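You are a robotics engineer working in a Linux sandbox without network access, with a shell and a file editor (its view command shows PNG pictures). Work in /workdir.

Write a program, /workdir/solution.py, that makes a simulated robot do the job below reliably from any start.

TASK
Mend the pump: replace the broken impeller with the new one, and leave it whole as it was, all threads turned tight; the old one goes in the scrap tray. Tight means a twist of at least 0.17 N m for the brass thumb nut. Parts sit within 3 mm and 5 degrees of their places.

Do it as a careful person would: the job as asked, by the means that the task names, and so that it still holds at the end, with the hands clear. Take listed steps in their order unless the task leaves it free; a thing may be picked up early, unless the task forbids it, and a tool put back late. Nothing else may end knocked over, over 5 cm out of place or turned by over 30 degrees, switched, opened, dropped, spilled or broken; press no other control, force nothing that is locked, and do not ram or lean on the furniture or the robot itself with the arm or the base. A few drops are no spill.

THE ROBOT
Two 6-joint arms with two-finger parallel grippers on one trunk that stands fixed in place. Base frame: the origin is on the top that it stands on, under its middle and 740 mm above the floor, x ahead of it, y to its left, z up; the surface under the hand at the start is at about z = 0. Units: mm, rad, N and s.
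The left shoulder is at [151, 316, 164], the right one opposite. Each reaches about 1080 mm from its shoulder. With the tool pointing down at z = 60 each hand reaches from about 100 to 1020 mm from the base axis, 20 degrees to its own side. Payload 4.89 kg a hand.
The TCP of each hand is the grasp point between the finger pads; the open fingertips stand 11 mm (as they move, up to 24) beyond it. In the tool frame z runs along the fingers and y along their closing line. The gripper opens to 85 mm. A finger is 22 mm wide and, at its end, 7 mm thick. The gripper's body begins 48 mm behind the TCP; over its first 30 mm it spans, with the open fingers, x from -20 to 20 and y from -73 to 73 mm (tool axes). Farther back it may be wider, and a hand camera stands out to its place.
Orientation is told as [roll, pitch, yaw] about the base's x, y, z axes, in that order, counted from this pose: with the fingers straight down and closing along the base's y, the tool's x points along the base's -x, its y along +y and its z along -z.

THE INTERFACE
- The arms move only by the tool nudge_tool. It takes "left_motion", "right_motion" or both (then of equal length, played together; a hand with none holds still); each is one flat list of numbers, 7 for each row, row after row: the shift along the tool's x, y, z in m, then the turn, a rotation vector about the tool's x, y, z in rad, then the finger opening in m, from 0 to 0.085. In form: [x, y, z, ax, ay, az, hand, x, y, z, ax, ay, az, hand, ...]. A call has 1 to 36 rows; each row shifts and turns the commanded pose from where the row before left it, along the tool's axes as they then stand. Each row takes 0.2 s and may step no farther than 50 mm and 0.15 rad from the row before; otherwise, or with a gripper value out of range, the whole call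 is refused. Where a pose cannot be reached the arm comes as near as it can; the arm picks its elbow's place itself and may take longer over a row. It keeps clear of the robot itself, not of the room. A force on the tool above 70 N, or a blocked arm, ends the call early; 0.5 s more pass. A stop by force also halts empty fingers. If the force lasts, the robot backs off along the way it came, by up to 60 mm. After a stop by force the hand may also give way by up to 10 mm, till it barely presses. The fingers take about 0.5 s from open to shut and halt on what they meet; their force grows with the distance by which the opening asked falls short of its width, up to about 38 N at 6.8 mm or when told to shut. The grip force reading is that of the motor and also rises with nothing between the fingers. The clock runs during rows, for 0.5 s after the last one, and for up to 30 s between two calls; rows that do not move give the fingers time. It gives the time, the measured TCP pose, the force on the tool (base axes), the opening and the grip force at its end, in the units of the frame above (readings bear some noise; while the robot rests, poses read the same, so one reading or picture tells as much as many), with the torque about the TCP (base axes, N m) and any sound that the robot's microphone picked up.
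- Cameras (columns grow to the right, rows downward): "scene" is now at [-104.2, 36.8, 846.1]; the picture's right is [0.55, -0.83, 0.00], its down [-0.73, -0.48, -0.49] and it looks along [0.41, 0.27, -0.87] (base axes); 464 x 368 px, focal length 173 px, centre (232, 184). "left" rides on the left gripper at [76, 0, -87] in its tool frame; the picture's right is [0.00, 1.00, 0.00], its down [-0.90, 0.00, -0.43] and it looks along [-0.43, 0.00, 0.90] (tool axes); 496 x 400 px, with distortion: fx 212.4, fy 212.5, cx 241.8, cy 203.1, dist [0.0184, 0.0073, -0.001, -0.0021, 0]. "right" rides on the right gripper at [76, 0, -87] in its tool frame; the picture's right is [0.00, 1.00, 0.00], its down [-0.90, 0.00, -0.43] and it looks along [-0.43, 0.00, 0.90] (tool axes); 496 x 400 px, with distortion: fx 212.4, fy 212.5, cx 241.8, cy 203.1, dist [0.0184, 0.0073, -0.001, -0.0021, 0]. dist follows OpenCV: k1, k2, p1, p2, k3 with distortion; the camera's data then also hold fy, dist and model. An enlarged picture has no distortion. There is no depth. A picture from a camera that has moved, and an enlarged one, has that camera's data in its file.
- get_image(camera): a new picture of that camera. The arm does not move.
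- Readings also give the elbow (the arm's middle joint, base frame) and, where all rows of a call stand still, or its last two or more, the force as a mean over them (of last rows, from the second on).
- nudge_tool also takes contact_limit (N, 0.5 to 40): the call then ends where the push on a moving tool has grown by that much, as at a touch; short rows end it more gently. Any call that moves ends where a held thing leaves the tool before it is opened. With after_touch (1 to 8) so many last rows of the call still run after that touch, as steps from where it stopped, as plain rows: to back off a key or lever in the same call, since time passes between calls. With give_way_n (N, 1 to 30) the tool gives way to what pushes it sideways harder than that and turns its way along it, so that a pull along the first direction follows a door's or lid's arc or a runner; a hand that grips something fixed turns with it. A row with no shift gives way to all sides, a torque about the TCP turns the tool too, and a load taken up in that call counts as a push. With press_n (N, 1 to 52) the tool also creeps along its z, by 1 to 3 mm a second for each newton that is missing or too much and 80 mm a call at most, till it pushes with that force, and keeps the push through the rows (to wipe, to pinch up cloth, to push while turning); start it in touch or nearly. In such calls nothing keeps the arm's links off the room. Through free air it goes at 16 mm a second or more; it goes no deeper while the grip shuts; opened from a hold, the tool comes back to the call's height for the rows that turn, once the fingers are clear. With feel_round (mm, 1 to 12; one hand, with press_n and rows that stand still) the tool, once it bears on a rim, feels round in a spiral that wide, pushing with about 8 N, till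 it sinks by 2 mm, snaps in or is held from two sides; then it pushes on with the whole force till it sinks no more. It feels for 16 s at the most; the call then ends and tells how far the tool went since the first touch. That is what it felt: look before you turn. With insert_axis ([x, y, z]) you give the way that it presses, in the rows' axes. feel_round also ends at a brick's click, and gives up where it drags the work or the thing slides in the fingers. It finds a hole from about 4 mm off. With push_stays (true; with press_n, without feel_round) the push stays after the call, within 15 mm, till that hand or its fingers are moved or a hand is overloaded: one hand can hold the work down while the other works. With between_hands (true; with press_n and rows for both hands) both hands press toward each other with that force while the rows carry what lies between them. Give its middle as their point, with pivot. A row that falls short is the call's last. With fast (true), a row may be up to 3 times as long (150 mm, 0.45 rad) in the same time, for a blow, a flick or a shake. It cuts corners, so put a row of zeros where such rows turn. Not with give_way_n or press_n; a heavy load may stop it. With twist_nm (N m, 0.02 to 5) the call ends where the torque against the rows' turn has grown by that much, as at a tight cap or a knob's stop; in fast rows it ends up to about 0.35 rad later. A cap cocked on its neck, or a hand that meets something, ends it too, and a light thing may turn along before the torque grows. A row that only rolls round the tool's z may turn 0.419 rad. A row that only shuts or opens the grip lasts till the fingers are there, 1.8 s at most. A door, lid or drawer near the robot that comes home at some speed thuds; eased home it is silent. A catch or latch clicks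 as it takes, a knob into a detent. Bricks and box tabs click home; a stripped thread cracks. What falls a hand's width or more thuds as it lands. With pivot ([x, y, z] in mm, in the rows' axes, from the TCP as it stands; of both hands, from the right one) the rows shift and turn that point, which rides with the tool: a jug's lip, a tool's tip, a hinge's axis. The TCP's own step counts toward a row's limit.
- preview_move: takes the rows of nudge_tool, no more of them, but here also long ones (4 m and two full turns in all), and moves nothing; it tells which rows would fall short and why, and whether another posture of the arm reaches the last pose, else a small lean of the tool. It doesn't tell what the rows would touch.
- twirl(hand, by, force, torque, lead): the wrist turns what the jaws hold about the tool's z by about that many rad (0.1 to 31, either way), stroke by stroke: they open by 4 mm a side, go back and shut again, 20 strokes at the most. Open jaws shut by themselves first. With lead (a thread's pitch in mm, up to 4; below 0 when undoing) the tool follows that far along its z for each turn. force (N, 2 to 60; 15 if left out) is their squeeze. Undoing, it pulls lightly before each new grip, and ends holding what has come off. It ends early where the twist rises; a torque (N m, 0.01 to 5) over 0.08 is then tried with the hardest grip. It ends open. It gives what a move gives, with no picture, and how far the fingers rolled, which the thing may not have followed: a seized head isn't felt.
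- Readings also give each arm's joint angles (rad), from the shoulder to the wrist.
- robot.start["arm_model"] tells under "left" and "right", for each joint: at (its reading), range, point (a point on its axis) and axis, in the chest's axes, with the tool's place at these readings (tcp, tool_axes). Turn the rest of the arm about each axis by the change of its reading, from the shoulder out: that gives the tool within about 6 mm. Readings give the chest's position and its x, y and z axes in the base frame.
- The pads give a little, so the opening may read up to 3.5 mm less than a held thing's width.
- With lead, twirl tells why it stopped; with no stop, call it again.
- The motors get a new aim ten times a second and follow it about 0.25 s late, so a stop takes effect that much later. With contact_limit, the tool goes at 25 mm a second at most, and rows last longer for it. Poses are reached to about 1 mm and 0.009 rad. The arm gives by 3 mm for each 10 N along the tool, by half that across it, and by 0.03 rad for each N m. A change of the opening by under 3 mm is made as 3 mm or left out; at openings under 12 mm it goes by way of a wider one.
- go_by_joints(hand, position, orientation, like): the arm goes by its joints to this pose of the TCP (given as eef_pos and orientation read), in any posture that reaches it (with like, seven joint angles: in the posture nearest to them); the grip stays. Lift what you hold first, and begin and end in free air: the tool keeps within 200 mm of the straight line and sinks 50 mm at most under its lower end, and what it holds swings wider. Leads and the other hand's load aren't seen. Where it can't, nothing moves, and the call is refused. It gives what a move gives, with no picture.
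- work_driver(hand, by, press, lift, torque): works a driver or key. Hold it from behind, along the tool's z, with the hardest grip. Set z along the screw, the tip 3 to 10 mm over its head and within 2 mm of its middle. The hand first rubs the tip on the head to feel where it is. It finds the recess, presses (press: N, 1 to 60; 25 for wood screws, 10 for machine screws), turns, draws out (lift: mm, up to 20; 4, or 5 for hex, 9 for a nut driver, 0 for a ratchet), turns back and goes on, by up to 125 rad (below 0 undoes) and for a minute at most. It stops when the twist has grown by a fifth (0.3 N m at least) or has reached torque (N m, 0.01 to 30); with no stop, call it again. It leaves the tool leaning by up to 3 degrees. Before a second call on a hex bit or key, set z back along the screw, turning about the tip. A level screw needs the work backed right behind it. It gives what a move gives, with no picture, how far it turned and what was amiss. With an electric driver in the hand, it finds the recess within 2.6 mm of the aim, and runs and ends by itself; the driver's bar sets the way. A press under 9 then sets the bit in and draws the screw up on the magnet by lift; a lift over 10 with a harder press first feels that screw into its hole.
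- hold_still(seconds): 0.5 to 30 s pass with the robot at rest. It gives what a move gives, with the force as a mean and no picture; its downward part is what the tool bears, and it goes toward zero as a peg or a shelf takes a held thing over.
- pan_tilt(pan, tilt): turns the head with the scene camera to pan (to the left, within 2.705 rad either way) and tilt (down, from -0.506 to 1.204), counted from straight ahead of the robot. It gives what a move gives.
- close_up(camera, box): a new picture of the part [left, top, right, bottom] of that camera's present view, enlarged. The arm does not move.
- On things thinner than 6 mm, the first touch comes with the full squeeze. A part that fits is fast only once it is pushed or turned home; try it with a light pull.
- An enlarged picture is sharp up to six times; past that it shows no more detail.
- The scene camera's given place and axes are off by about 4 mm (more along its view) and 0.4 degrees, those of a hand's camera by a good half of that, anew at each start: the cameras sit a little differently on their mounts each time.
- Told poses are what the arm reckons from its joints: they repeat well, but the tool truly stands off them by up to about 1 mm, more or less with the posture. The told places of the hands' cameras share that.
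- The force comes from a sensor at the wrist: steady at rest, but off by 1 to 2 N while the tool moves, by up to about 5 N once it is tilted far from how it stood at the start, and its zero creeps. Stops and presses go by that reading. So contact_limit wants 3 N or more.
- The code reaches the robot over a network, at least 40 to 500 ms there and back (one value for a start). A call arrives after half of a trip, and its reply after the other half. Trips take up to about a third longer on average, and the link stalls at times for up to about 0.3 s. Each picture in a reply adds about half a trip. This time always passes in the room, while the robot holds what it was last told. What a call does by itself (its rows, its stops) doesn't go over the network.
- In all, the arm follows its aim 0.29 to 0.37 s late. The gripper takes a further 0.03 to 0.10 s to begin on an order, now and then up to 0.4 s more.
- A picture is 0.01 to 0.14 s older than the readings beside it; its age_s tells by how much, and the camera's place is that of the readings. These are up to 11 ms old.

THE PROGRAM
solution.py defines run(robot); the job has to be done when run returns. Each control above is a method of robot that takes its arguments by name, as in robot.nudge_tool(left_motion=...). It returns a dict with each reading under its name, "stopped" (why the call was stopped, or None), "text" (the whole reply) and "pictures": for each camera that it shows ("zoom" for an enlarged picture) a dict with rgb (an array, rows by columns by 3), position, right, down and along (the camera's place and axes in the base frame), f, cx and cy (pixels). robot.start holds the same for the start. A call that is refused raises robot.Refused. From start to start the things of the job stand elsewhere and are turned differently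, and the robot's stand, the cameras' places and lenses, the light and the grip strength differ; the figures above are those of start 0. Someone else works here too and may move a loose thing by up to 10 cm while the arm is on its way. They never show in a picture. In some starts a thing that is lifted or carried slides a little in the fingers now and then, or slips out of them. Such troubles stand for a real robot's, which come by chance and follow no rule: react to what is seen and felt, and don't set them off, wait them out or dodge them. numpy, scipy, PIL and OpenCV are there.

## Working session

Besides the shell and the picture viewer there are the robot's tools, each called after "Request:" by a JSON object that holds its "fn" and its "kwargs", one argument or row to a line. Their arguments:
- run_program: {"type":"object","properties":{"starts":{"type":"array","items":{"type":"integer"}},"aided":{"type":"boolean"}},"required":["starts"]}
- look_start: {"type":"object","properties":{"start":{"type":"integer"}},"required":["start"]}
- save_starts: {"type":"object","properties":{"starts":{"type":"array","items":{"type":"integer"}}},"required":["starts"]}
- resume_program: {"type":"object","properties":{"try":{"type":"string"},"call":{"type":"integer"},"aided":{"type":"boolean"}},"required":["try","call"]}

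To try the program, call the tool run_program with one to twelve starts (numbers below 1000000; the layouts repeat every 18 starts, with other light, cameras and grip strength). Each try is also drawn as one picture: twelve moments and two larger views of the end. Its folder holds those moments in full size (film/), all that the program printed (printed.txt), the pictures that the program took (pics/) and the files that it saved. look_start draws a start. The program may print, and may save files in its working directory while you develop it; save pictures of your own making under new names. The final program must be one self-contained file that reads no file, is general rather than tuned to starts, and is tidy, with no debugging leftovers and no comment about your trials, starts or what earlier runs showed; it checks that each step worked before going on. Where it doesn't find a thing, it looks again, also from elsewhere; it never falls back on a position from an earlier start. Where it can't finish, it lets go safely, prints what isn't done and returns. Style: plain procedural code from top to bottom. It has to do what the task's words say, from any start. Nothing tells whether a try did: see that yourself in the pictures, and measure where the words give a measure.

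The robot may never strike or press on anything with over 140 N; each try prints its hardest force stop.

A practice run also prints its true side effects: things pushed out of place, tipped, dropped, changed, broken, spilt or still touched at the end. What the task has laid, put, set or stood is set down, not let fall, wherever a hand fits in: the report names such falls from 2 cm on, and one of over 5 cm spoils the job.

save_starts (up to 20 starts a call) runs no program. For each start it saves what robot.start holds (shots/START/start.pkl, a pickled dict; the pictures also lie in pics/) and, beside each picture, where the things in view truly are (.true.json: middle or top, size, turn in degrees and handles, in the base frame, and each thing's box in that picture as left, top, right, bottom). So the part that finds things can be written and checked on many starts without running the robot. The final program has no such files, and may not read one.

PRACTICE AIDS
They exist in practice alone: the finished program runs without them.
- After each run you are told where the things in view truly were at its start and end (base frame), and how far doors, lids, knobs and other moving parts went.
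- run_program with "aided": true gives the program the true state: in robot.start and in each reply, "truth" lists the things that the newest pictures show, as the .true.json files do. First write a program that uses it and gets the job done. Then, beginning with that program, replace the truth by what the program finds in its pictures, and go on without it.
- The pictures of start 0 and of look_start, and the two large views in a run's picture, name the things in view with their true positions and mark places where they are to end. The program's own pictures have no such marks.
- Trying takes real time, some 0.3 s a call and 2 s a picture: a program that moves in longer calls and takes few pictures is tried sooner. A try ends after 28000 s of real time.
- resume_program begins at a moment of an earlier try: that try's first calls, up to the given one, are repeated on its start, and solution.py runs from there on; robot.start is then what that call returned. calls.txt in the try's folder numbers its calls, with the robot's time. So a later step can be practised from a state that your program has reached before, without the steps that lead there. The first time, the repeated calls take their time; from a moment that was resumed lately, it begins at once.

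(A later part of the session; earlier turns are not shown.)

```bash
cd /workdir; sed -n 330,640p dev/main.py
```

```text
    """For each place, from -1 to 1, how well the picture's edges follow the circles of a thing standing there."""
    total = 0.0
    for radius, z in circles:
        gy, gx = np.gradient(np.log(top_view(pic, places + z * UP) + 20), axis=(0, 1))
        power = (gx * gx + gy * gy).sum(2) + 0.04 ** 2
        size = int(radius / step) + 3
        y, x = np.mgrid[-size:size + 1, -size:size + 1]
        band = np.exp(-0.5 * ((np.hypot(x, y) - radius / step) / 0.7) ** 2)
        twice = 2 * np.arctan2(y, x)
        total = total + (cv2.filter2D((gx * gx - gy * gy).sum(2) / power, -1, band * np.cos(twice))
                         + cv2.filter2D((2 * gx * gy).sum(2) / power, -1, band * np.sin(twice))) / band.sum()
    return total / len(circles)


def fit_edge(pic, foot, edge):
    """Refine a place by the edge of one circle; also give the share of that edge which is seen."""
    radius, z, weights = edge
    rays = np.array([way(a) for a in np.arange(90) * np.pi / 45])
    terms = np.column_stack([rays[:, :2], np.ones(len(rays))])
    offsets = np.linspace(-1, 1, 41)
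    for _ in range(3):
        shade = np.log(colours_at(pic, foot + z * UP + rays[:, None] * (radius + offsets)[:, None]) + 20) @ weights
        slope = gaussian_filter1d(shade, 3, axis=1, order=1, mode="nearest")
        found = offsets[slope.argmax(1)]
        clear = (slope.max(1) > 0.004) & (np.abs(found) < 1)
        fit = np.zeros(3)
        for spread in (0.5, 0.3, 0.2, 0.12, 0.12):
            trust = clear / (1 + ((found - terms @ fit) / spread) ** 2) ** 2
            fit = np.linalg.solve(terms.T @ (trust[:, None] * terms) + 0.1 * np.eye(3), terms.T @ (trust * found))
        foot = foot + at(fit, 0)
    return foot, np.mean(clear & (np.abs(found - terms @ fit) < 0.25))


def locate(pic, thing, guess, reach):
    """The exact place of a thing that stands within reach of the guess, or None."""
    size = max(radius for radius, _ in thing.circles)
    step = np.clip(size / 30, 0.1, 0.4)
    places = grid(guess, reach + size + 2, step)
    scores = np.where(apart(places, guess) <= reach, circle_scores(pic, places, step, thing.circles), -1)
    foot = places[np.unravel_index(scores.argmax(), scores.shape)]
    if scores.max() < 0.2:
        return None
    if thing.edge is None:
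        return foot
    foot, seen = fit_edge(pic, foot, thing.edge)
    return foot if seen > 0.45 else None


def look_at(job, thing, guess, reach):
    radius, z = thing.circles[0]
    pic = close_up(job, guess + z * UP, radius + reach + 6)
    return locate(pic, thing, guess, reach), pic


def measure(job, thing, guess, reach=6.0):
    """The place of a thing on the pump, with its height, from two opposite sides."""
    z = thing.circles[0][1]
    lines = []
    for wrist in np.array([-0.5, 0.5, -0.25, 0.75]) * np.pi * np.sign(-job.reading["left_joint angles"][6] + 1e-9):
        travel(job, at(guess, max(guess[2] + z + 55, safe_height(job))), arm_swing(job, guess) + wrist, pause=2)
        foot, pic = look_at(job, thing, guess, reach)
        if foot is not None:
            ray = foot + z * UP - pic["position"]
            lines.append((pic["position"], np.eye(3) - np.outer(ray, ray) / (ray @ ray)))
        if len(lines) == 2:
            return np.linalg.solve(sum(across for _, across in lines), sum(across @ eye for eye, across in lines)) - z * UP
    raise Trouble(f"the {thing.name} is not seen on the pump")


def measure_stud(job, which):
    """The tip of a stud, seen from straight above with the hand on either side of it."""
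    guess = stud_place(job, which, STUD_TOP)
    found = []
    for yaw in job.heading + np.array([0.5, -0.5, 0.2, -0.8]) * np.pi:
        travel(job, at(guess + CAMERA_OUT * way(yaw), safe_height(job)), yaw, pause=2)
        tip, _ = look_at(job, STUD, guess, 4.0)
        for other in found:
            if tip is not None and apart(tip, other) < 1.0:
                return (tip + other) / 2
        found += [] if tip is None else [tip]
    raise Trouble("a stud is not seen")


# ---------------------------------------------------------------- finding the work

def find_board(job):
    """The middle of the green board and the way in which it runs, by the head camera."""
    places = grid(at(job.base, BOARD_TOP), 800, 5.0)
    pic = job.robot.start["pictures"]["scene"]
    for pan in (0.6, 0.0, 1.2, -0.6, None):
        green = is_green(top_view(pic, places)) & (apart(places, job.base) < 800)
        board = places[largest_patch(green)][:, :2]
        if len(board) * 25 > 60000:
            middle, (width, length), angle = cv2.minAreaRect(np.float32(board))
            along = way(np.radians(angle) + (length > width) * np.pi / 2)
            return at(middle, BOARD_TOP), bearing(along * np.sign(along[:2] @ middle))
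        if pan is not None:
            job.reading = job.robot.pan_tilt(pan=pan, tilt=1.0)
            pic = job.robot.get_image(camera="scene")["pictures"]["scene"]
    raise Trouble("the work board is not seen")


def spot_pump(pic, around):
    """The shaft and heading of the pump, roughly, by its housing between two nuts; or None."""
    places = grid(at(around, 0), 300, 1.0)
    housing = circle_scores(pic, places + FLANGE_TOP * UP, 1.0, HOUSING.circles)
    nuts = cv2.dilate(circle_scores(pic, places + EAR_TOP * UP, 1.0, NUT.circles), np.ones((5, 5)))
    best = (0.5, None)
    for heading in np.arange(120) * np.pi / 60:
        shifted = [np.roll(nuts, np.round(-stud * way(heading)[1::-1]).astype(int), (0, 1)) for stud in STUDS]
        scores = (housing + shifted[0] + shifted[1]) / 3
        if scores.max() > best[0]:
            best = (scores.max(), (places[np.unravel_index(scores.argmax(), scores.shape)], heading))
    return best[1]


def find_pump(job):
    job.board, job.along = find_board(job)
    for shift, turn in ((0, 0), (0, np.pi), (180, 0), (-120, 0)):
        over = job.board + shift * way(job.along)
        travel(job, at(over, 300), job.along + turn, pause=1)
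        pic = picture(job)
        view = top_view(pic, grid(over, 300, 3.0))
        found = spot_pump(pic, over)
        if found and is_green(view).any():
            gains = BOARD_COLOUR / np.median(view[is_green(view)], axis=0)
            job.gains = gains / gains.mean()
            job.shaft, job.heading = found
            return
    raise Trouble("the pump is not seen")


def take_level(job):
    """Touch the top of a nut, so that heights count from the table on which the pump stands."""
    set_fingers(job, 0)
    top = stud_place(job, 0, EAR_TOP + NUT.height + TIP)
    travel(job, top + 20 * UP, job.heading)
    touch = feel_down(job, top[2] - 10, near=16)
    if touch is None:
        raise Trouble("there is no nut where one was seen")
    job.level = touch - top[2]
    set_fingers(job, 85)


def calibrate(job):
    """Look at the nuts and the inlet from all round; solve for their places and the camera's errors together."""
    things = [NUT, NUT, HOUSING]
    feet = np.array([stud_place(job, 0, EAR_TOP), stud_place(job, 1, EAR_TOP), at(job.shaft, FLANGE_TOP)])
    tops = feet + np.array([thing.height * UP for thing in things])
    sights = []
    for wrist, z, out in ((2.4, 185, 0), (0.8, 185, 0), (-0.8, 185, 0), (-2.4, 185, 0), (-1.6, 270, 60), (1.6, 270, 60)):
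        yaw = arm_swing(job, job.shaft) + wrist
        travel(job, at(job.shaft + out * way(yaw), z), yaw, pause=2)
        pic = close_up(job, tops.mean(0), 76)
        for index, thing in enumerate(things):
            foot = locate(pic, thing, feet[index], 10.0)
            if foot is not None:
                frame = frame_of(pic)
                sights.append((index, pic["position"], frame, frame.T @ (foot + thing.height * UP - pic["position"])))
    if len(sights) < 13:
        raise Trouble("the pump is not seen clearly")

    def misses(x):
        points, out = x[7:].reshape(3, 3), []
        for index, eye, frame, ray in sights:
            eye = eye + frame @ x[:3]
            ray = frame @ Rotation.from_rotvec(x[3:6]).apply(ray * [1, 1, 1 + x[6]])
            out += list((eye + ray * (points[index, 2] - eye[2]) / ray[2] - points[index])[:2] / 0.1)
        spacing = apart(points[0], points[1]) - (STUDS[0] - STUDS[1])
        return np.r_[out, x[:3] / 3, x[3:6] / 0.005, x[6] / 0.01, (points - tops)[:, 2] / 0.3, spacing / 0.1]

    fit = least_squares(misses, np.r_[np.zeros(7), tops.ravel()], loss="soft_l1", x_scale="jac")
    if np.median(np.abs(fit.fun)) > 2:
        raise Trouble("the views of the pump do not agree")
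    job.lens = fit.x[:7]
    one, other, inlet = fit.x[7:].reshape(3, 3)
    if apart(one, inlet) < apart(other, inlet):
        one, other = other, one
    take_studs(job, one, other)


def take_studs(job, first, second):
    job.heading = bearing(first - second)
    job.shaft = at((first + second) / 2 - np.mean(STUDS) * way(job.heading), 0)


def spot_part(job, pic, part, around, floor=BOARD_TOP):
    """Rough places of upright parts of this kind in a picture, the likeliest first."""
    places = grid(at(around, floor), 260, 1.0)
    scores = circle_scores(pic, places, 1.0, part.circles)
    radius, z = max(part.circles)
    tinted = cv2.blur(np.float32(has_tint(top_view(pic, places + z * UP), part.tint)), (int(1.4 * radius),) * 2)
    scores = np.where((tinted > 0.4) & (apart(places, job.shaft) > 60), scores, 0)
    found = []
    while scores.max() > 0.45 and len(found) < 3:
        found.append(places[np.unravel_index(scores.argmax(), scores.shape)])
        scores[apart(places, found[-1]) < 2 * radius] = 0
    return found


def spot_tray(job, pic, around):
    """The middle of the red tray's floor, or None."""
    places = grid(at(around, TRAY_FLOOR + 12), 330, 2.0)
    view = top_view(pic, places)
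    red = (view[..., 0] > 1.65 * view[..., 1]) & (view[..., 0] > 1.5 * view[..., 2]) & (view[..., 0] > 30)
    tray = places[largest_patch(red & (apart(places, job.shaft) > 90))][:, :2]
    if len(tray) < 200:
        return None
    middle, size, _ = cv2.minAreaRect(np.float32(tray))
    return at(middle, TRAY_FLOOR) if 75 < min(size) < 105 and 100 < max(size) < 130 else None


def survey(job):
    """Look along the board both ways: note the bare board, the new impeller and the tray."""
    job.map = grid(at(job.shaft, BOARD_TOP), 330, 3.0)
    job.bare = np.zeros(job.map.shape[:2], bool)
    for yaw in (job.along, job.along + np.pi):
        travel(job, at(job.shaft + 50 * way(yaw), 290), yaw, pause=1)
        pic = picture(job)
        job.bare |= is_green(top_view(pic, job.map))
        for place in spot_part(job, pic, IMPELLER, job.shaft)[:1]:
            job.lying.setdefault("new impeller", (place, IMPELLER.radius, BOARD_TOP + IMPELLER.height))
        tray = spot_tray(job, pic, job.shaft)
        if tray is not None:
            job.lying.setdefault("tray", (tray, 68, 33))


def free_spot(job, part):
    """A bare place on the board for a part; the housing keeps off the side from which the right hand comes."""
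    room = 3.0 * cv2.distanceTransform(np.uint8(job.bare), cv2.DIST_L2, 5) - part.radius
    for place, radius, _ in job.lying.values():
        room = np.minimum(room, apart(job.map, place) - radius - part.radius)
    ahead = (job.map - job.shaft) @ way(job.along)
    allowed = (apart(job.map, job.shaft) > 115 + part.radius) & (apart(job.map, job.base) > 300)
    if part is HOUSING:
        allowed &= ahead > 0
    merit = np.where(allowed, np.minimum(room, 45) - 0.1 * apart(job.map, job.shaft), -np.inf)
    if part is not HOUSING:
        merit -= 15 * (ahead > 0)
    best = np.unravel_index(merit.argmax(), merit.shape)
    if not allowed[best] or room[best] < 3:
        raise Trouble(f"there is no room on the board for the {part.name}")
    return job.map[best]


# ---------------------------------------------------------------- handling parts

def lift(job):
    """Raise a gripped part off its place, gently at first."""
    if play(job, rise_rows(job, 10, 2.0), contact_limit=7):
        raise Trouble(f"the {job.held.name} does not come free")
    move(job, at(pose(job)[0], safe_height(job)), step=25.0)


def put_down(job, spot, yaw):
    """Set the held part down at a spot and leave it; False where something is in the way."""
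    part = job.held
    rest = spot[2] + part.grip
    travel(job, at(spot, rest + 40), yaw)
    touch = feel_down(job, rest - 8, near=16)
    if touch is None or touch > rest + 12:
        move(job, at(spot, safe_height(job)))
        return False
    set_fingers(job, part.opening)
    move(job, at(spot, height(job) + 50))
    return True


def lay_aside(job, key):
    part = job.held
    for _ in range(3):
        spot = free_spot(job, part)
        yaw = clear_yaw(job, spot, part, [tool_yaw(job)] if part is HOUSING else None)
        if put_down(job, spot, yaw):
            job.lying[key] = (spot, part.radius, BOARD_TOP + part.height)
            return
        job.bare &= apart(job.map, spot) > 40
    raise Trouble(f"the {part.name} could not be set down")


def ears_of(pic, foot, guess=None):
    """The housing's two ear holes, the one on the longer arm first; or None."""
    if guess is None:
        places = grid(foot, 70, 0.5)
        scores = cv2.dilate(circle_scores(pic, places, 0.5, EAR.circles), np.ones((5, 5)))
        headings = np.arange(360) * np.pi / 180
        index = [np.round(140 + 2 * stud * np.array([np.sin(headings), np.cos(headings)])).astype(int) for stud in STUDS]
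        guess = headings[np.argmax(scores[tuple(index[0])] + scores[tuple(index[1])])]
    ears = [locate(pic, EAR, foot + stud * way(guess), 3.0) for stud in STUDS]
    if ears[0] is None or ears[1] is None or abs(apart(*ears) - (STUDS[0] - STUDS[1])) > 2:
        return None
    return ears


def find_part(job, part, key):
    """Find a loose part, first where it was last; give its exact place, with the hand over it and turned to grip."""
    last = [job.lying.pop(key)[0]] if key in job.lying else []
    viewpoints = last + [job.shaft + a * way(job.along) + b * way(job.along + np.pi / 2)
                         for a, b in ((-170, -40), (0, -130), (170, 0), (0, 60))]
    job.opening["left"] = 85
    for viewpoint in viewpoints:
        travel(job, at(viewpoint + 30 * way(job.along), 230), job.along, pause=1)
        places = spot_part(job, picture(job), part, viewpoint)
        for place in sorted(places, key=lambda place: apart(place, viewpoint)):
            yaw = clear_yaw(job, place, part)
            if part is HOUSING:
                ears = ears_of(close_up(job, place + 34 * UP, 75), place)
                if ears is None:
                    continue
                yaw = clear_yaw(job, place, part, bearing(ears[0] - ears[1]) + np.array([0, np.pi]))
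            travel(job, place + (part.grip + 55) * UP, yaw, pause=2)
```

```bash
cd /workdir; sed -n 640,960p dev/main.py; cat dev/wrap.py; cat dev/build.py; cat dev/lg.sh; cat dev/spy.txt
```

```text
            travel(job, place + (part.grip + 55) * UP, yaw, pause=2)
            foot, _ = look_at(job, part, place, 12.0)
            if foot is not None:
                return foot, ears if part is HOUSING else None
    raise Trouble(f"the {part.name} is not seen")


def held_points(job, part, guess):
    """Where the held part's foot is in the tool's axes (for the housing: the feet of its ears), or None."""
    position, axes = pose(job)
    points = position + guess @ axes.T
    thing = EAR if part is HOUSING else part
    radius, z = thing.circles[0]
    pic = close_up(job, points.mean(0) + z * UP, apart(points[0], points[-1]) / 2 + radius + 8)
    found = [locate(pic, thing, point, 3.0) for point in points]
    return None if any(point is None for point in found) else (np.array(found) - position) @ axes


def fetch(job, part, key):
    """Pick a loose part up; give the points by which it is held, as held_points does."""
    foot, ears = find_part(job, part, key)
    job.lying[key] = (foot, part.radius, BOARD_TOP + part.height)
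    yaw = tool_yaw(job)
    job.opening["left"] = part.opening
    move(job, foot + (part.grip + 30) * UP, pause=1)
    if play(job, rise_rows(job, -28, 4.0), contact_limit=5):
        raise Trouble(f"something is in the way of the grip on the {part.name}")
    settle(job, foot + part.grip * UP, yaw)
    grip(job, part)
    position, axes = pose(job)
    points = np.array([foot] if ears is None else [foot + stud * way(bearing(ears[0] - ears[1])) for stud in STUDS])
    points = (points - position) @ axes
    points[:, 1] -= ((foot - position) @ axes)[1]
    if part is not IMPELLER:
        points = held_points(job, part, points)
    if points is None:
        set_fingers(job, part.opening)
        raise Trouble(f"the {part.name} does not sit right in the fingers")
    lift(job)
    del job.lying[key]
    return points


def check_hold(job, points):
    now = held_points(job, job.held, points)
    if now is None or np.abs(now - points).max() > 0.5:
        raise Trouble(f"the {job.held.name} has slid in the fingers")


def keep_trying(job, key, step, *arguments):
    """Do a step; after trouble, set down what is held and begin the step again."""
    for tries_left in range(5, -1, -1):
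        try:
            return step(job, *arguments)
        except Trouble as trouble:
            print(f"{trouble}")
            if not tries_left:
                raise
        try:
            if job.held:
                lay_aside(job, key)
        except Dropped as trouble:
            print(f"{trouble}")


# ---------------------------------------------------------------- taking the pump apart

def unscrew_nut(job, which):
    foot = measure(job, NUT, stud_place(job, which, EAR_TOP))
    job.opening["left"] = NUT.opening
    travel(job, foot + (NUT.grip + 25) * UP, arm_swing(job, foot) - WRIST_LIMIT)
    settle(job, foot + NUT.grip * UP, tool_yaw(job))
    free, still = push(job), twist(job)
    risen = foot[2]
    for _ in range(14):
        grip(job, NUT)
        play(job, roll_rows(-STROKE) + rest_rows(2))
        if abs(twist(job) - still) < 0.1:
            risen += PITCH * STROKE / (2 * np.pi)
        if risen > THREAD_START - 0.5:
            play(job, rise_rows(job, 4, 2.0) + rest_rows(3))
            if push(job) - free > -2.5:
                return lift(job)
            play(job, rise_rows(job, -4, 2.0))
        job.held, job.opening["left"] = None, NUT.opening - 2
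        play(job, rest_rows(2) + rise_rows(job, min(risen, THREAD_START) + NUT.grip - height(job), 2.0) + roll_rows(STROKE))
    raise Trouble("a nut does not come off")


def take_nut_off(job, which):
    unscrew_nut(job, which)
    lay_aside(job, f"nut {which}")


def take_housing_off(job):
    foot = measure(job, HOUSING, at(job.shaft, FLANGE_TOP))
    job.opening["left"] = HOUSING.opening
    travel(job, foot + (HOUSING.grip + 30) * UP, job.heading)
    settle(job, foot + HOUSING.grip * UP, job.heading)
    grip(job, HOUSING)
    lift(job)
    lay_aside(job, "housing")


def hold_motor(job):
    """Lean the right fingertips on the flange, either side of the nearer stud."""
    inward = job.heading if way(job.heading) @ way(job.along) > 0 else job.heading + np.pi
    axes = upright(inward) @ Rotation.from_rotvec([0, -np.pi / 4, 0]).as_matrix()
    touch = at(job.shaft - 42 * way(inward), FLANGE_TOP) - axes @ [11, 0, 24]
    back = touch - 80 * axes[:, 2] + 6 * UP
    job.opening["right"] = 24
    job.retreat = [back, back + 90 * UP]
    for position in job.retreat[::-1] + [touch + 6 * UP]:
        move(job, position, axes, "right", step=30.0)
    free = push(job, "right")
    if not play(job, rise_rows(job, -12, 1.0, "right"), "right", contact_limit=5):
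        raise Trouble("the right hand does not meet the flange")
    for _ in range(8):
        if push(job, "right") - free > 22:
            return
        play(job, rise_rows(job, -2, 1.0, "right") + rest_rows(2), "right")
    raise Trouble("the right hand cannot hold the motor down")


def release_motor(job):
    play(job, rise_rows(job, 20, 5.0, "right"), "right")
    while job.retreat:
        move(job, job.retreat.pop(0), pose(job, "right")[1], "right", step=30.0)
    move(job, RIGHT_REST, upright(0), "right")


def pull_old_impeller(job):
    job.shaft = at(measure(job, SEAL, at(job.shaft, FLANGE_TOP)), 0)
    hub = at(job.shaft, FLANGE_TOP + OLD_IMPELLER.grip)
    job.opening["left"] = OLD_IMPELLER.opening
    travel(job, at(hub, safe_height(job)), job.along + np.pi)
    hold_motor(job)
    yaw = tool_yaw(job)
    move(job, hub + 12 * UP, step=20.0)
    settle(job, hub, yaw)
    free = push(job)
    grip(job, OLD_IMPELLER)
    for _ in range(16):
        play(job, rise_rows(job, 2, 1.0) + rest_rows(2))
        if height(job) > hub[2] + 7 and push(job) - free > -3:
            lift(job)
            return release_motor(job)
    raise Trouble("the old impeller does not come off")


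def scrap_old_impeller(job):
    last = [job.lying["tray"][0]] if "tray" in job.lying else []
    for viewpoint in last + [job.shaft + a * way(job.along) for a in (220, 100, -200)]:
        travel(job, at(viewpoint + 50 * way(job.along), 220), job.along, pause=1)
        tray = spot_tray(job, picture(job), viewpoint)
        if tray is not None:
            job.lying["tray"] = (tray, 68, 33)
            if put_down(job, tray, clear_yaw(job, tray, OLD_IMPELLER)):
                return
    raise Trouble("the scrap tray is not found")


# ---------------------------------------------------------------- putting it together

def fit_impeller(job):
    seat = at(measure(job, SEAL, at(job.shaft, FLANGE_TOP)), FLANGE_TOP)
    job.shaft = at(seat, 0)
    points = fetch(job, IMPELLER, "new impeller")
    travel(job, seat + (35 + IMPELLER.grip) * UP, job.heading)
    settle(job, seat + 26 * UP, job.heading, points[0])
    free = push(job)
    touch = feel_down(job, seat[2] + points[0, 2] - 3, near=18)
    if touch is None or touch - points[0, 2] > seat[2] + 4:
        raise Trouble("the new impeller does not go onto the shaft")
    for _ in range(12):
        play(job, rise_rows(job, -2, 1.0) + rest_rows(2))
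        if "snap" in job.reading["text"] or push(job) - free > 45:
            break
    play(job, rise_rows(job, GIVE * (push(job) - free), 2.0) + rest_rows(2))
    for _ in range(6):
        play(job, rise_rows(job, 1.5, 1.0) + rest_rows(2))
        if push(job) - free < -6:
            break
    else:
        raise Trouble("the new impeller does not hold on the shaft")
    play(job, rise_rows(job, GIVE * (push(job) - free), 2.0))
    set_fingers(job, IMPELLER.opening)


def fit_housing(job):
    take_studs(job, measure_stud(job, 0), measure_stud(job, 1))
    points = fetch(job, HOUSING, "housing")
    middle = points.mean(0)
    yaw = job.heading - bearing(upright(0) @ (points[0] - points[1]))
    seat = (stud_place(job, 0, FLANGE_TOP) + stud_place(job, 1, FLANGE_TOP)) / 2
    travel(job, at(job.shaft, safe_height(job)), yaw)
    settle(job, at(seat, STUD_TOP + 4), yaw, middle, within=0.4)
    check_hold(job, points)
    touch = feel_down(job, STUD_TOP + middle[2] - 6, near=10, limit=6)
    if touch is None:
        touch = feel_down(job, seat[2] + middle[2] - 5, near=12, limit=6)
    if touch is None or touch - middle[2] > seat[2] + 3:
        raise Trouble("the housing does not go down over the studs")
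    set_fingers(job, HOUSING.opening)


def start_nut(job, which):
    """Bring a nut onto the start of a stud's thread."""
    tip = measure_stud(job, which)
    points = fetch(job, NUT, f"nut {which}")
    travel(job, at(tip, safe_height(job)), arm_swing(job, tip) + WRIST_LIMIT)
    settle(job, tip + 3 * UP, tool_yaw(job), points[0], within=0.3)
    check_hold(job, points)
    touch = feel_down(job, THREAD_START + points[0, 2] - 4, near=12)
    if touch is None or touch - points[0, 2] > THREAD_START + 1.5:
        raise Trouble("the nut does not go onto the stud")


def screw_nut_down(job):
    for _ in range(11):
        if play(job, rise_rows(job, -PITCH, 1.0) + roll_rows(STROKE) + rest_rows(1), twist_nm=0.12):
            return
        job.held, job.opening["left"] = None, NUT.opening - 2
        play(job, rest_rows(2) + roll_rows(-STROKE))
        grip(job, NUT)
    raise Trouble("the nut does not take the thread")


def tighten_nut(job):
    """Turn on slowly until the twist is well over tight, and let go without turning back."""
    set_fingers(job, NUT.opening - 2)
    roll_wrist(job, 2.0)
    settle(job, at(pose(job)[0], EAR_TOP + NUT.grip), tool_yaw(job))
    still = twist(job)
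    grip(job, NUT)
    firm = 0
    for _ in range(30):
        play(job, roll_rows(0.12, 0.04) + rest_rows(2))
        firm += twist(job) - still > TIGHT + 0.02
        if twist(job) - still > 1.5 * TIGHT or firm > 2:
            return set_fingers(job, NUT.opening)
    set_fingers(job, NUT.opening)
    raise Trouble("the nut does not get tight")


def fit_nut(job, which):
    keep_trying(job, f"nut {which}", start_nut, which)
    screw_nut_down(job)
    tighten_nut(job)
    foot = measure(job, NUT, stud_place(job, which, EAR_TOP))
    if abs(foot[2] - EAR_TOP) > 1:
        raise Trouble("the nut is not down on the housing")


def let_go(job):
    """Leave nothing in the hands and take both clear of the work."""
    if job.retreat:
        release_motor(job)
    if job.held:
        lay_aside(job, job.held.name)
    travel(job, at(pose(job)[0], 300), tool_yaw(job))


def new_job(robot):
    job = SimpleNamespace(robot=robot, reading=robot.start, opening={"left": 85, "right": 85}, held=None, retreat=[],
                          level=0.0, lens=np.zeros(7), gains=np.ones(3), lying={},
                          base=at(robot.start["arm_model"]["left"]["point"][0], 0))
    position, axes = pose(job)
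    camera = robot.start["pictures"]["left"]
    job.mount = (axes.T @ (camera["position"] - position), axes.T @ frame_of(camera))
    return job


def look_round(job):
    move(job, RIGHT_REST, upright(0), "right")
    find_pump(job)
    take_level(job)
    calibrate(job)
    survey(job)


STEPS = [
    ("find the pump", look_round),
    ("take the first nut off", lambda job: take_nut_off(job, 0)),
    ("take the second nut off", lambda job: take_nut_off(job, 1)),
    ("take the housing off", take_housing_off),
    ("pull the old impeller", pull_old_impeller),
    ("put the old impeller in the tray", scrap_old_impeller),
    ("press the new impeller on", lambda job: keep_trying(job, "new impeller", fit_impeller)),
    ("put the housing back", lambda job: keep_trying(job, "housing", fit_housing)),
    ("screw the first nut tight", lambda job: fit_nut(job, 0)),
    ("screw the second nut tight", lambda job: fit_nut(job, 1)),
]


def run(robot):
    job = new_job(robot)
    for index, (_, step) in enumerate(STEPS):
        try:
            step(job)
        except (Trouble, robot.Refused) as trouble:
            print(f"Stopped: {trouble}. Not done: {', '.join(name for name, _ in STEPS[index:])}.")
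            break
    else:
        print("The pump is mended.")
    try:
        let_go(job)
    except (Trouble, robot.Refused) as trouble:
        print(f"The hands are not clear: {trouble}.")


# ================= practice-only logging =================
import pickle as _pk, traceback as _tb, inspect as _ins
np.set_printoptions(precision=2, suppress=True, linewidth=250)
_LOG = open("log.txt", "w")
def _log(*a): print(*a, file=_LOG, flush=True)
def _stack(): return ">".join(f.function for f in _ins.stack(0)[::-1] if f.function in globals() and not f.function.startswith("_") and f.function not in ("run", "play", "keep_trying"))
class _Robot:
    def __init__(s, r): s._r = r; s.start = r.start; s.Refused = r.Refused; s.n = _FIRST_CALL; s.seen = {}
    def __getattr__(s, name):
        def call(**k):
            s.n += 1
            r = getattr(s._r, name)(**k)
            if "left_eef_pos" in r:
                h = "right" if "right_motion" in k else "left"
                t = r["text"].split("\n"); i = [j for j, l in enumerate(t) if l.startswith("head pan")]
                extra = [l for l in (t[i[0] + 1:] if i else []) if l.strip() and "mean force" not in l and not l.startswith("stopped") and not l.startswith("truth")]
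                opts = {a: b for a, b in k.items() if "motion" not in a}
                _log(f"#{s.n} t={r['t']} {_stack()} {h[0]} n={len(k.get(h + '_motion', [])) // 7} {opts or ''} p={r[h + '_eef_pos']} o={r[h + '_orientation']} F={r.get(h + '_mean force', r[h + '_contact_force'])} Tz={r[h + '_wrist_torque'][2]} op={r[h + '_opening']} j6={r[h + '_joint angles'][6]} {('STOP ' + str(r["stopped"])[:260]) if r['stopped'] else ''} {str(extra)[:200] if extra else ''}")
            else:
                _log(f"#{s.n} {_stack()} {name}")
            count = {}
            for t in r.get("truth", []):
                if "centre" not in t: continue
                key = t["name"]; val = (tuple(t["centre"]), t.get("yaw"), t.get("tilt"))
                count.setdefault(key, []).append(val)
            for key, vals in count.items():
                if any(v not in s.seen.get(key, []) for v in vals): _log("        TRUE", key, vals); s.seen[key] = vals
            return r
        return call
def _spy(name):
    f = globals()[name]
    def g(*a, **k):
        out = f(*a, **k)
        _log("      =", name, [x.name for x in a if hasattr(x, "circles")], out)
        return out
    globals()[name] = g
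for _n in _SPY: _spy(_n)
_real_run, _real_new = run, new_job
def _stepper(i, name, f):
    def g(job):
        if i < _FROM: return
        if i >= _UNTIL: raise Trouble("practice end")
        _pk.dump({k: v for k, v in vars(job).items() if k not in ("robot", "reading")}, open(f"job{i}.pkl", "wb"))
        _log(f"==== step {i} {name} after call {job.robot.n}; level {job.level:.2f} lens {job.lens * [1, 1, 1, 1e3, 1e3, 1e3, 1e3]} shaft {getattr(job, 'shaft', None)} heading {getattr(job, 'heading', 0):.4f}", {k: v[0] for k, v in job.lying.items()})
        try: f(job)
        except Exception:
            _log(_tb.format_exc()); raise
    return g
STEPS[:] = [(n, _stepper(i, n, f)) for i, (n, f) in enumerate(STEPS)]
def new_job(robot):
    if _STATE is None: return _real_new(robot)
    import base64, zlib
    state = _pk.loads(zlib.decompress(base64.b64decode(_STATE)))
    robot.start = {**robot.start, "pictures": {"left": state.pop("_pic")}}
    job = SimpleNamespace(robot=robot, reading=robot.start, **state)
    if job.held: job.held = [p for p in (NUT, HOUSING, IMPELLER, OLD_IMPELLER) if p.name == job.held.name][0]
    if not hasattr(job, "map") or job.map is None: job.map = grid(job._mapc, 330, 3.0)
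    return job
def run(robot):
    _real_run(_Robot(robot))
"""build.py [until] [try step] : main.py + practice logging -> solution.py"""
import sys,pickle,base64,zlib,re,json,numpy as np
until=int(sys.argv[1]) if len(sys.argv)>1 else 99
state,frm,first=None,0,0
if len(sys.argv)>3:
    d='/workdir/runs/'+sys.argv[2]; frm=int(sys.argv[3])
    st=pickle.load(open(f'{d}/job{frm}.pkl','rb'))
    st['_mapc']=st['map'][110,110].copy(); st['map']=None
    pic=pickle.load(open('/workdir/shots/%d/start.pkl'%(int(d.split('start')[-1])%18),'rb'))['pictures']['left']
    try:
        j=json.load(open(f'{d}/pics/000_left.json')); pic.update({k:j[k] for k in('f','fy','cx','cy','dist')})
    except Exception as e: pass
    pic['rgb']=np.zeros_like(pic['rgb']); st['_pic']=pic
    state=base64.b64encode(zlib.compress(pickle.dumps(st))).decode()
    first=int(re.search(rf'==== step {frm} .* after call (\d+)',open(f'{d}/log.txt').read()).group(1))
    print('resume at call',first)
main=open('/workdir/dev/main.py').read()
spy=[n for n in 'locate fit_edge measure measure_stud feel_down spot_pump spot_part spot_tray free_spot find_board held_points clear_yaw ears_of'.split()+open('/workdir/dev/spy.txt').read().split() if f'def {n}(' in main]
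open('/workdir/solution.py','w').write(main+f'\n_UNTIL={until}\n_FROM={frm}\n_FIRST_CALL={first}\n_SPY={spy}\n_STATE={state!r}\n'+open('/workdir/dev/wrap.py').read())
#!/bin/bash
# lg.sh try from-pattern [lines] [width]
grep -v "fit_edge" /workdir/runs/$1/log.txt | sed -n "/$2/,\$p" | head -${3:-80} | sed 's/np.float64//g; s/array//g; s/stopped in row//; s/the force on the tool changed.*/touch/' | cut -c1-${4:-230}
```

```bash
cd /workdir; sed -n '/==== step 8/,$p' runs/019_start0/log.txt | head -70 | sed 's/np.float64//g; s/array//g' | cut -c1-250; ls runs/019_start0/pics | tail -60 | tr '\n' ' '
```

```text
==== step 8 screw the first nut tight after call 272; level -0.20 lens [-2.17 -1.08  3.75  6.12  0.3  -1.15  1.62] shaft [349.86 231.54   0.  ] heading 0.7859 {'tray': ([560.87, 372.51,  15.  ]), 'nut 0': ([316.37,  84.01,  11.  ]), 'nut 1': ([166.37
#273 t=466.7 fit_nut>start_nut>measure_stud>travel>move l n=1  p=[350.8, 231.3, 175.1] o=[-0.003, 0.0, 0.78] F=[0.0, -0.3, 0.8] Tz=0.0 op=46.4 j6=0.956  
#274 t=468.2 fit_nut>start_nut>measure_stud>travel>roll_wrist l n=4  p=[350.9, 231.3, 174.8] o=[-0.002, -0.001, 2.049] F=[0.5, -0.4, 0.9] Tz=0.0 op=46.4 j6=2.229  
#275 t=470.0 fit_nut>start_nut>measure_stud>travel>move l n=5  p=[334.8, 323.4, 175.6] o=[0.002, 0.002, 2.349] F=[-0.02, 0.39, 1.16] Tz=0.01 op=46.4 j6=2.21  
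#276 fit_nut>start_nut>measure_stud>look_at>close_up close_up
      = locate ['stud'] [387.83 269.54 118.  ]
#277 t=472.2 fit_nut>start_nut>measure_stud>travel>roll_wrist l n=7  p=[334.8, 323.2, 175.5] o=[0.0, -0.005, -0.473] F=[0.1, -0.8, 0.8] Tz=0.0 op=46.4 j6=-0.614  
#278 t=474.1 fit_nut>start_nut>measure_stud>travel>move l n=6  p=[442.7, 216.3, 175.2] o=[-0.002, 0.005, -0.782] F=[1.09, -0.74, 0.89] Tz=-0.01 op=46.4 j6=-0.606  
#279 fit_nut>start_nut>measure_stud>look_at>close_up close_up
      = locate ['stud'] [387.93 269.94 118.  ]
      = measure_stud [] [387.88 269.74 118.  ]
#280 t=476.2 fit_nut>start_nut>fetch>find_part>travel>roll_wrist l n=5  p=[442.0, 217.1, 174.9] o=[0.004, 0.0, 1.14] F=[0.6, 0.2, 1.3] Tz=0.0 op=85.2 j6=1.314  
#281 t=478.1 fit_nut>start_nut>fetch>find_part>travel>move l n=6  p=[337.0, 106.3, 230.3] o=[-0.002, 0.0, 0.78] F=[0.5, -0.2, 0.7] Tz=0.0 op=85.2 j6=1.3  
#282 fit_nut>start_nut>fetch>find_part>picture get_image
      = spot_part ['nut'] [([168.37, 139.01,  11.  ]), ([318.37,  86.01,  11.  ])]
      = clear_yaw ['nut'] 0.7858730994306936
#283 t=479.6 fit_nut>start_nut>fetch>find_part>travel>move l n=2  p=[318.2, 85.4, 174.9] o=[0.004, -0.002, 0.789] F=[0.6, -0.1, 1.5] Tz=0.03 op=85.2 j6=1.381  
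#284 t=481.1 fit_nut>start_nut>fetch>find_part>travel>move l n=4  p=[318.6, 85.5, 95.7] o=[-0.004, 0.002, 0.78] F=[1.03, -0.68, 0.41] Tz=0.01 op=85.2 j6=1.368  
#285 fit_nut>start_nut>fetch>find_part>look_at>close_up close_up
      = fit_edge [] (([317.6 ,  85.46,  11.  ]), (1.0))
      = locate ['nut'] [317.6   85.46  11.  ]
#286 t=482.4 fit_nut>start_nut>fetch>move l n=2  p=[317.8, 85.4, 70.1] o=[0.004, 0.0, 0.779] F=[0.8, -0.4, 1.2] Tz=0.02 op=37.9 j6=1.372  
#287 t=484.5 fit_nut>start_nut>fetch l n=7 {'contact_limit': 5} p=[317.6, 85.3, 42.4] o=[0.004, 0.0, 0.779] F=[0.6, -0.6, 1.6] Tz=0.02 op=37.9 j6=1.372  
#288 t=485.4 fit_nut>start_nut>fetch>settle>move l n=1  p=[317.5, 85.4, 40.6] o=[-0.005, 0.002, 0.779] F=[0.5, -0.1, 1.6] Tz=0.02 op=37.9 j6=1.37  
#289 t=486.9 fit_nut>start_nut>fetch>grip>set_fingers l n=3  p=[317.5, 85.4, 40.7] o=[-0.005, 0.002, 0.779] F=[0.06, -0.16, 1.82] Tz=0.02 op=24.8 j6=1.37  
#290 fit_nut>start_nut>fetch>held_points>close_up close_up
      = fit_edge [] (([317.37,  85.65,  11.  ]), (1.0))
      = locate ['nut'] [317.37  85.65  11.  ]
      = held_points ['nut'] [[-0.14  0.42 29.9 ]]
#291 t=488.9 fit_nut>start_nut>fetch>lift l n=5 {'contact_limit': 7} p=[317.4, 85.6, 50.1] o=[-0.005, 0.002, 0.779] F=[0.5, 0.0, -0.3] Tz=0.01 op=24.8 j6=1.37  
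        TRUE brass thumb nut [((318.0, 84.0, 29.0), -101.0, 0), ((168.0, 137.0, 20.0), -102.0, 0)]
#292 t=490.6 fit_nut>start_nut>fetch>lift>move l n=5  p=[317.2, 85.6, 171.9] o=[-0.002, -0.002, 0.779] F=[0.0, -0.4, 0.1] Tz=0.0 op=24.8 j6=1.372  
        TRUE brass thumb nut [((317.0, 84.0, 151.0), -101.0, 0), ((168.0, 137.0, 20.0), -102.0, 0)]
#293 t=492.1 fit_nut>start_nut>travel>roll_wrist l n=4  p=[317.5, 85.5, 171.2] o=[-0.003, -0.003, 2.311] F=[0.7, 0.1, -0.1] Tz=0.0 op=24.8 j6=2.904  
        TRUE brass thumb nut [((318.0, 85.0, 150.0), -14.0, 0), ((168.0, 137.0, 20.0), -102.0, 0)]
#294 t=493.8 fit_nut>start_nut>travel>move l n=5  p=[387.5, 270.0, 171.2] o=[0.004, -0.004, 2.854] F=[1.2, -0.6, 0.6] Tz=0.01 op=24.8 j6=2.901  
        TRUE brass thumb nut [((389.0, 270.0, 150.0), 18.0, 1), ((168.0, 137.0, 20.0), -102.0, 0)]
#295 t=495.1 fit_nut>start_nut>settle>move l n=3  p=[388.2, 269.8, 150.6] o=[-0.002, 0.005, 2.853] F=[0.8, 0.1, 1.3] Tz=0.01 op=24.8 j6=2.902  
        TRUE brass thumb nut [((390.0, 269.0, 130.0), 17.0, 1), ((168.0, 137.0, 20.0), -102.0, 0)]
#296 t=496.1 fit_nut>start_nut>settle>move l n=1  p=[388.1, 269.8, 150.7] o=[-0.002, 0.005, 2.853] F=[0.8, 0.4, 1.1] Tz=0.01 op=24.8 j6=2.902  
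#297 t=497.0 fit_nut>start_nut>settle>move l n=1  p=[388.1, 269.8, 150.7] o=[-0.002, 0.005, 2.853] F=[0.8, -0.1, 0.8] Tz=0.02 op=24.8 j6=2.902  
#298 t=497.9 fit_nut>start_nut>settle>move l n=1  p=[388.1, 269.8, 150.7] o=[-0.002, 0.005, 2.853] F=[0.8, 0.2, 0.7] Tz=0.02 op=24.8 j6=2.902  
        TRUE brass thumb nut [((390.0, 269.0, 130.0), 18.0, 1), ((168.0, 137.0, 20.0), -102.0, 0)]
#299 t=498.9 fit_nut>start_nut>settle>move l n=1  p=[387.8, 270.5, 150.5] o=[-0.002, 0.005, 2.853] F=[0.2, -0.3, 0.3] Tz=0.01 op=24.8 j6=2.899  
        TRUE brass thumb nut [((389.0, 270.0, 130.0), 18.0, 1), ((168.0, 137.0, 20.0), -102.0, 0)]
#300 t=499.8 fit_nut>start_nut>settle>move l n=1  p=[387.8, 270.5, 150.5] o=[-0.002, 0.005, 2.853] F=[0.0, -0.1, 0.2] Tz=0.02 op=24.8 j6=2.899  
        TRUE brass thumb nut [((389.0, 270.0, 130.0), 18.0, 0), ((168.0, 137.0, 20.0), -102.0, 0)]
#301 t=500.7 fit_nut>start_nut>settle>move l n=1  p=[388.2, 269.8, 150.5] o=[-0.002, 0.005, 2.852] F=[-0.1, -0.4, 0.3] Tz=0.02 op=24.8 j6=2.902  
        TRUE brass thumb nut [((390.0, 269.0, 129.0), 18.0, 0), ((168.0, 137.0, 20.0), -102.0, 0)]
#302 t=501.6 fit_nut>start_nut>settle>move l n=1  p=[388.1, 269.9, 151.1] o=[-0.002, 0.005, 2.853] F=[-0.1, -0.6, 0.2] Tz=0.01 op=24.8 j6=2.902  
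        TRUE brass thumb nut [((390.0, 269.0, 130.0), 18.0, 0), ((168.0, 137.0, 20.0), -102.0, 0)]
#303 fit_nut>start_nut>check_hold>held_points>close_up close_up
      = fit_edge [] (([388.54, 270.54, 121.4 ]), (1.0))
      = locate ['nut'] [388.54 270.54 121.4 ]
      = held_points ['nut'] [[ 0.09 -0.68 29.9 ]]
      = free_spot ['nut'] [316.37  84.01  11.  ]
      = clear_yaw ['nut'] 0.7858730994306936
#304 t=502.8 fit_nut>lay_aside>put_down>travel>move l n=1  p=[388.0, 270.5, 171.9] o=[-0.002, -0.003, 2.854] F=[0.7, 0.4, 0.6] Tz=0.0 op=24.8 j6=2.901  
        TRUE brass thumb nut [((389.0, 270.0, 151.0), 18.0, 0), ((168.0, 137.0, 20.0), -102.0, 0)]
#305 t=504.3 fit_nut>lay_aside>put_down>travel>roll_wrist l n=4  p=[388.1, 270.3, 171.0] o=[0.0, -0.003, 1.337] F=[0.1, 0.2, 0.8] Tz=0.01 op=24.8 j6=1.386  
        TRUE brass thumb nut [((389.0, 269.0, 150.0), -69.0, 0), ((168.0, 137.0, 20.0), -102.0, 0)]
#306 t=506.0 fit_nut>lay_aside>put_down>travel>move l n=5  p=[315.3, 83.9, 171.8] o=[0.002, 0.0, 0.782] F=[0.4, -0.1, 0.6] Tz=0.01 op=24.8 j6=1.381  
        TRUE brass thumb nut [((315.0, 83.0, 151.0), -101.0, 0), ((168.0, 137.0, 20.0), -102.0, 0)]
#307 t=507.4 fit_nut>lay_aside>put_down>travel>move l n=3  p=[316.9, 84.5, 80.3] o=[0.0, 0.002, 0.782] F=[0.9, -0.5, 1.2] Tz=0.01 op=24.8 j6=1.375  
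        TRUE brass thumb nut [((317.0, 83.0, 60.0), -101.0, 0), ((168.0, 137.0, 20.0), -102.0, 0)]
#308 t=512.4 fit_nut>lay_aside>put_down>feel_down l n=27 {'contact_limit': 4.0} p=[317.3, 83.9, 40.5] o=[0.0, 0.002, 0.782] F=[0.8, 0.5, 2.3] Tz=0.02 op=24.8 j6=1.375 STOP stopped in row 22 (left hand): the force on the tool changed by as much as was
        TRUE brass thumb nut [((317.0, 83.0, 20.0), -101.0, 0), ((168.0, 137.0, 20.0), -102.0, 0)]
      = feel_down [] 41.02999999999999
#309 t=513.9 fit_nut>lay_aside>put_down>set_fingers l n=3  p=[317.3, 83.9, 40.5] o=[0.0, 0.002, 0.782] F=[0.85, 0.2, 1.89] Tz=0.02 op=37.6 j6=1.375  
#310 t=515.0 fit_nut>lay_aside>put_down>move l n=2  p=[315.8, 84.3, 90.9] o=[-0.002, 0.002, 0.782] F=[0.2, 0.3, -0.3] Tz=-0.01 op=37.6 j6=1.377  
358_zoom.json 358_zoom.png 361_zoom.json 361_zoom.png 364_left.json 364_left.png 367_zoom.json 367_zoom.png 373_zoom.json 373_zoom.png 379_zoom.json 379_zoom.png 391_zoom.json 391_zoom.png 394_zoom.json 394_zoom.png 397_left.json 397_left.png 400_zoom.json 400_zoom.png 405_zoom.json 405_zoom.png 421_zoom.json 421_zoom.png 432_zoom.json 432_zoom.png 435_zoom.json 435_zoom.png 438_left.json 438_left.png 442_zoom.json 442_zoom.png 447_zoom.json 447_zoom.png 453_zoom.json 453_zoom.png 465_zoom.json 465_zoom.png 468_zoom.json 468_zoom.png 471_left.json 471_left.png 474_zoom.json 474_zoom.png 480_zoom.json 480_zoom.png 496_zoom.json 496_zoom.png 507_zoom.json 507_zoom.png 510_zoom.json 510_zoom.png 513_left.json 513_left.png 516_zoom.json 516_zoom.png 521_zoom.json 521_zoom.png 537_zoom.json 537_zoom.png 
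```

```bash
cd /workdir; ls runs/019_start0/pics | tr '\n' ' ' | sed 's/[0-9]*_[a-z]*.json//g'; echo; cd runs/019_start0/pics; cat 435_zoom.json; echo; cat 438_left.json; echo; cat 442_zoom.json; echo;  cat 447_zoom.json; echo; cat 453_zoom.json; cd ../../..; for s in 0 1 2 3 5 7 8 9 17; do echo "== $s"; sed -n '/==== step 8/,$p' runs/019_start$s/log.txt | grep "held_points \[" | sed 's/.*\] \[\[//' | tr '\n' ' '; echo; done
```

```text
 000_left.png  000_right.png  000_scene.png  005_left.png  016_zoom.png  019_zoom.png  023_zoom.png  026_zoom.png  030_zoom.png  033_zoom.png  037_left.png  041_left.png  043_zoom.png  047_zoom.png  098_zoom.png  102_zoom.png  151_zoom.png  154_zoom.png  175_zoom.png  179_zoom.png  209_left.png  219_zoom.png  222_zoom.png  226_left.png  229_zoom.png  255_zoom.png  258_zoom.png  261_zoom.png  264_zoom.png  267_left.png  268_zoom.png  272_zoom.png  281_zoom.png  284_zoom.png  288_zoom.png  291_zoom.png  294_left.png  295_zoom.png  298_zoom.png  303_zoom.png  311_zoom.png  318_zoom.png  321_zoom.png  324_left.png  328_zoom.png  333_zoom.png  346_zoom.png  358_zoom.png  361_zoom.png  364_left.png  367_zoom.png  373_zoom.png  379_zoom.png  391_zoom.png  394_zoom.png  397_left.png  400_zoom.png  405_zoom.png  421_zoom.png  432_zoom.png  435_zoom.png  438_left.png  442_zoom.png  447_zoom.png  453_zoom.png  465_zoom.png  468_zoom.png  471_left.png  474_zoom.png  480_zoom.png  496_zoom.png  507_zoom.png  510_zoom.png  513_left.png  516_zoom.png  521_zoom.png  537_zoom.png 
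{"position": [387.7, 270.5, 262.8], "right": [0.702, 0.7121, 0.0037], "down": [0.6408, -0.634, 0.433], "along": [0.3107, -0.3015, -0.9014], "f": 1271.2, "cx": 258.0, "cy": 811.5, "age_s": 0.046}
{"position": [283.0, 53.5, 319.0], "right": [-0.7044, 0.7098, -0.0012], "down": [0.642, 0.6377, 0.4257], "along": [0.303, 0.2991, -0.9049], "f": 212.4, "cx": 241.8, "cy": 203.1, "fy": 212.5, "dist": [0.0184, 0.0073, -0.001, -0.0021, 0], "model": "radial", "age_s": 0.026}
{"position": [263.6, 31.0, 183.8], "right": [-0.7106, 0.7036, 0.0], "down": [0.6367, 0.6428, 0.4259], "along": [0.2997, 0.3026, -0.9047], "f": 1269.6, "cx": 255.4, "cy": 203.3, "age_s": 0.021}
{"position": [262.4, 31.3, 127.6], "right": [-0.7105, 0.7037, -0.0031], "down": [0.6331, 0.641, 0.4339], "along": [0.3074, 0.3062, -0.9009], "f": 1251.4, "cx": 258.1, "cy": -46.5, "age_s": 0.043}
{"position": [460.4, 249.3, 238.7], "right": [-0.2849, -0.9586, -0.0011], "down": [-0.8665, 0.2571, 0.4281], "along": [-0.41, 0.123, -0.9037], "f": 1251.4, "cx": 252.4, "cy": -46.5, "age_s": 0.032}== 0
-0.14  0.42 29.9 ]]  0.09 -0.68 29.9 ]]  0.27  0.19 29.3 ]]  0.61 -0.81 29.3 ]] -0.62  0.43 30.4 ]]  0.51 -0.85 30.39]] -0.08  0.72 29.7 ]]  0.24 -0.58 29.7 ]] -0.    0.33 29.5 ]]  0.61 -0.72 29.5 ]]  0.1   0.38 29.79]]  0.45 -0.53 29.79]] 
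== 1
 0.2  -0.91 29.26]]  1.31 -0.32 29.27]] -0.24 -1.06 30.06]]  1.43 -0.16 30.06]]  0.18 -0.65 29.46]]  1.55 -0.34 29.46]] -0.19 -0.82 30.16]]  1.16 -0.67 30.16]] -0.43 -0.67 29.26]]  1.48 -0.66 29.27]] -0.45 -0.92 29.56]]  1.28 -0.49 29.57]] 
== 2
 0.22  0.71 29.5 ]] -1.   0.  29.5]]  0.69  1.02 29.  ]] -0.99  0.17 28.99]]  0.05  0.75 29.1 ]] -1.27 -0.1  29.1 ]] -0.39  0.91 29.8 ]] -1.8  -0.03 29.79]]  0.47  0.94 29.9 ]] -1.15  0.06 29.9 ]]  0.24  0.78 29.3 ]] -1.04 -0.12 29.3 ]] 
== 3
 0.35 -1.14 30.13]]  2.18  0.21 30.13]]  0.49 -1.08 29.83]]  2.3   0.5  29.83]]  0.48 -1.21 29.73]]  2.25  0.65 29.72]]  0.2  -1.02 29.03]]  2.05  0.17 29.03]]  0.07 -1.28 29.13]]  1.92  0.67 29.14]] -0.56 -0.93 29.63]]  2.06  0.32 29.65]] 
== 5
-0.34 -0.93 29.57]] -1.2   1.31 29.56]]  0.2  -0.57 30.17]] -0.58  1.11 30.17]]  0.22 -0.62 28.97]] -1.14  1.25 28.97]] -0.34 -0.85 29.27]] -1.1   0.99 29.27]]  0.13 -0.7  29.47]] -0.39  1.18 29.46]] 
== 7
-0.52  0.93 29.6 ]] -0.6  -0.59 29.6 ]]  0.08  1.17 29.8 ]] -0.28 -1.08 29.79]] -0.32  1.32 29.59]] -0.69 -0.76 29.6 ]] -0.13  1.11 29.  ]] -1.02 -0.8  29.  ]] -0.14  1.15 30.  ]] -0.76 -1.03 30.01]]  0.38  0.93 29.21]] -0.48 -0.98 29.21]] 
== 8
 0.39  0.08 29.08]]  1.82 -1.3  29.08]] -0.12  0.07 29.38]]  1.36 -1.06 29.39]]  0.96  0.37 29.58]]  1.85 -1.36 29.57]] -0.12  0.22 29.08]]  1.23 -1.02 29.08]]  0.05  0.01 29.68]]  0.2   0.14 29.48]]  1.11 -1.28 29.48]] 
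== 9
 0.06 -0.24 29.89]] -0.75  0.7  29.89]]  0.27 -0.3  29.49]] -0.39  1.02 29.49]]  0.15  0.16 29.99]] -0.51  1.1  29.98]] -0.27 -0.18 29.59]] -1.31  0.85 29.58]] -0.31 -0.13 29.79]] -1.08  0.93 29.79]]  0.61 -0.04 30.39]] -0.33  0.92 30.39]] 
== 17
-0.28  0.39 30.07]] -2.45  0.42 30.06]] -0.34  0.54 29.77]] -1.66  0.42 29.77]]  0.08  0.48 30.17]] -2.17  0.32 30.17]]  0.07  0.78 30.07]] -1.7   0.25 30.07]]  0.34  0.31 29.17]] -1.95  0.56 29.16]]  0.02  0.38 29.47]] -1.58  0.15 29.47]] 
```

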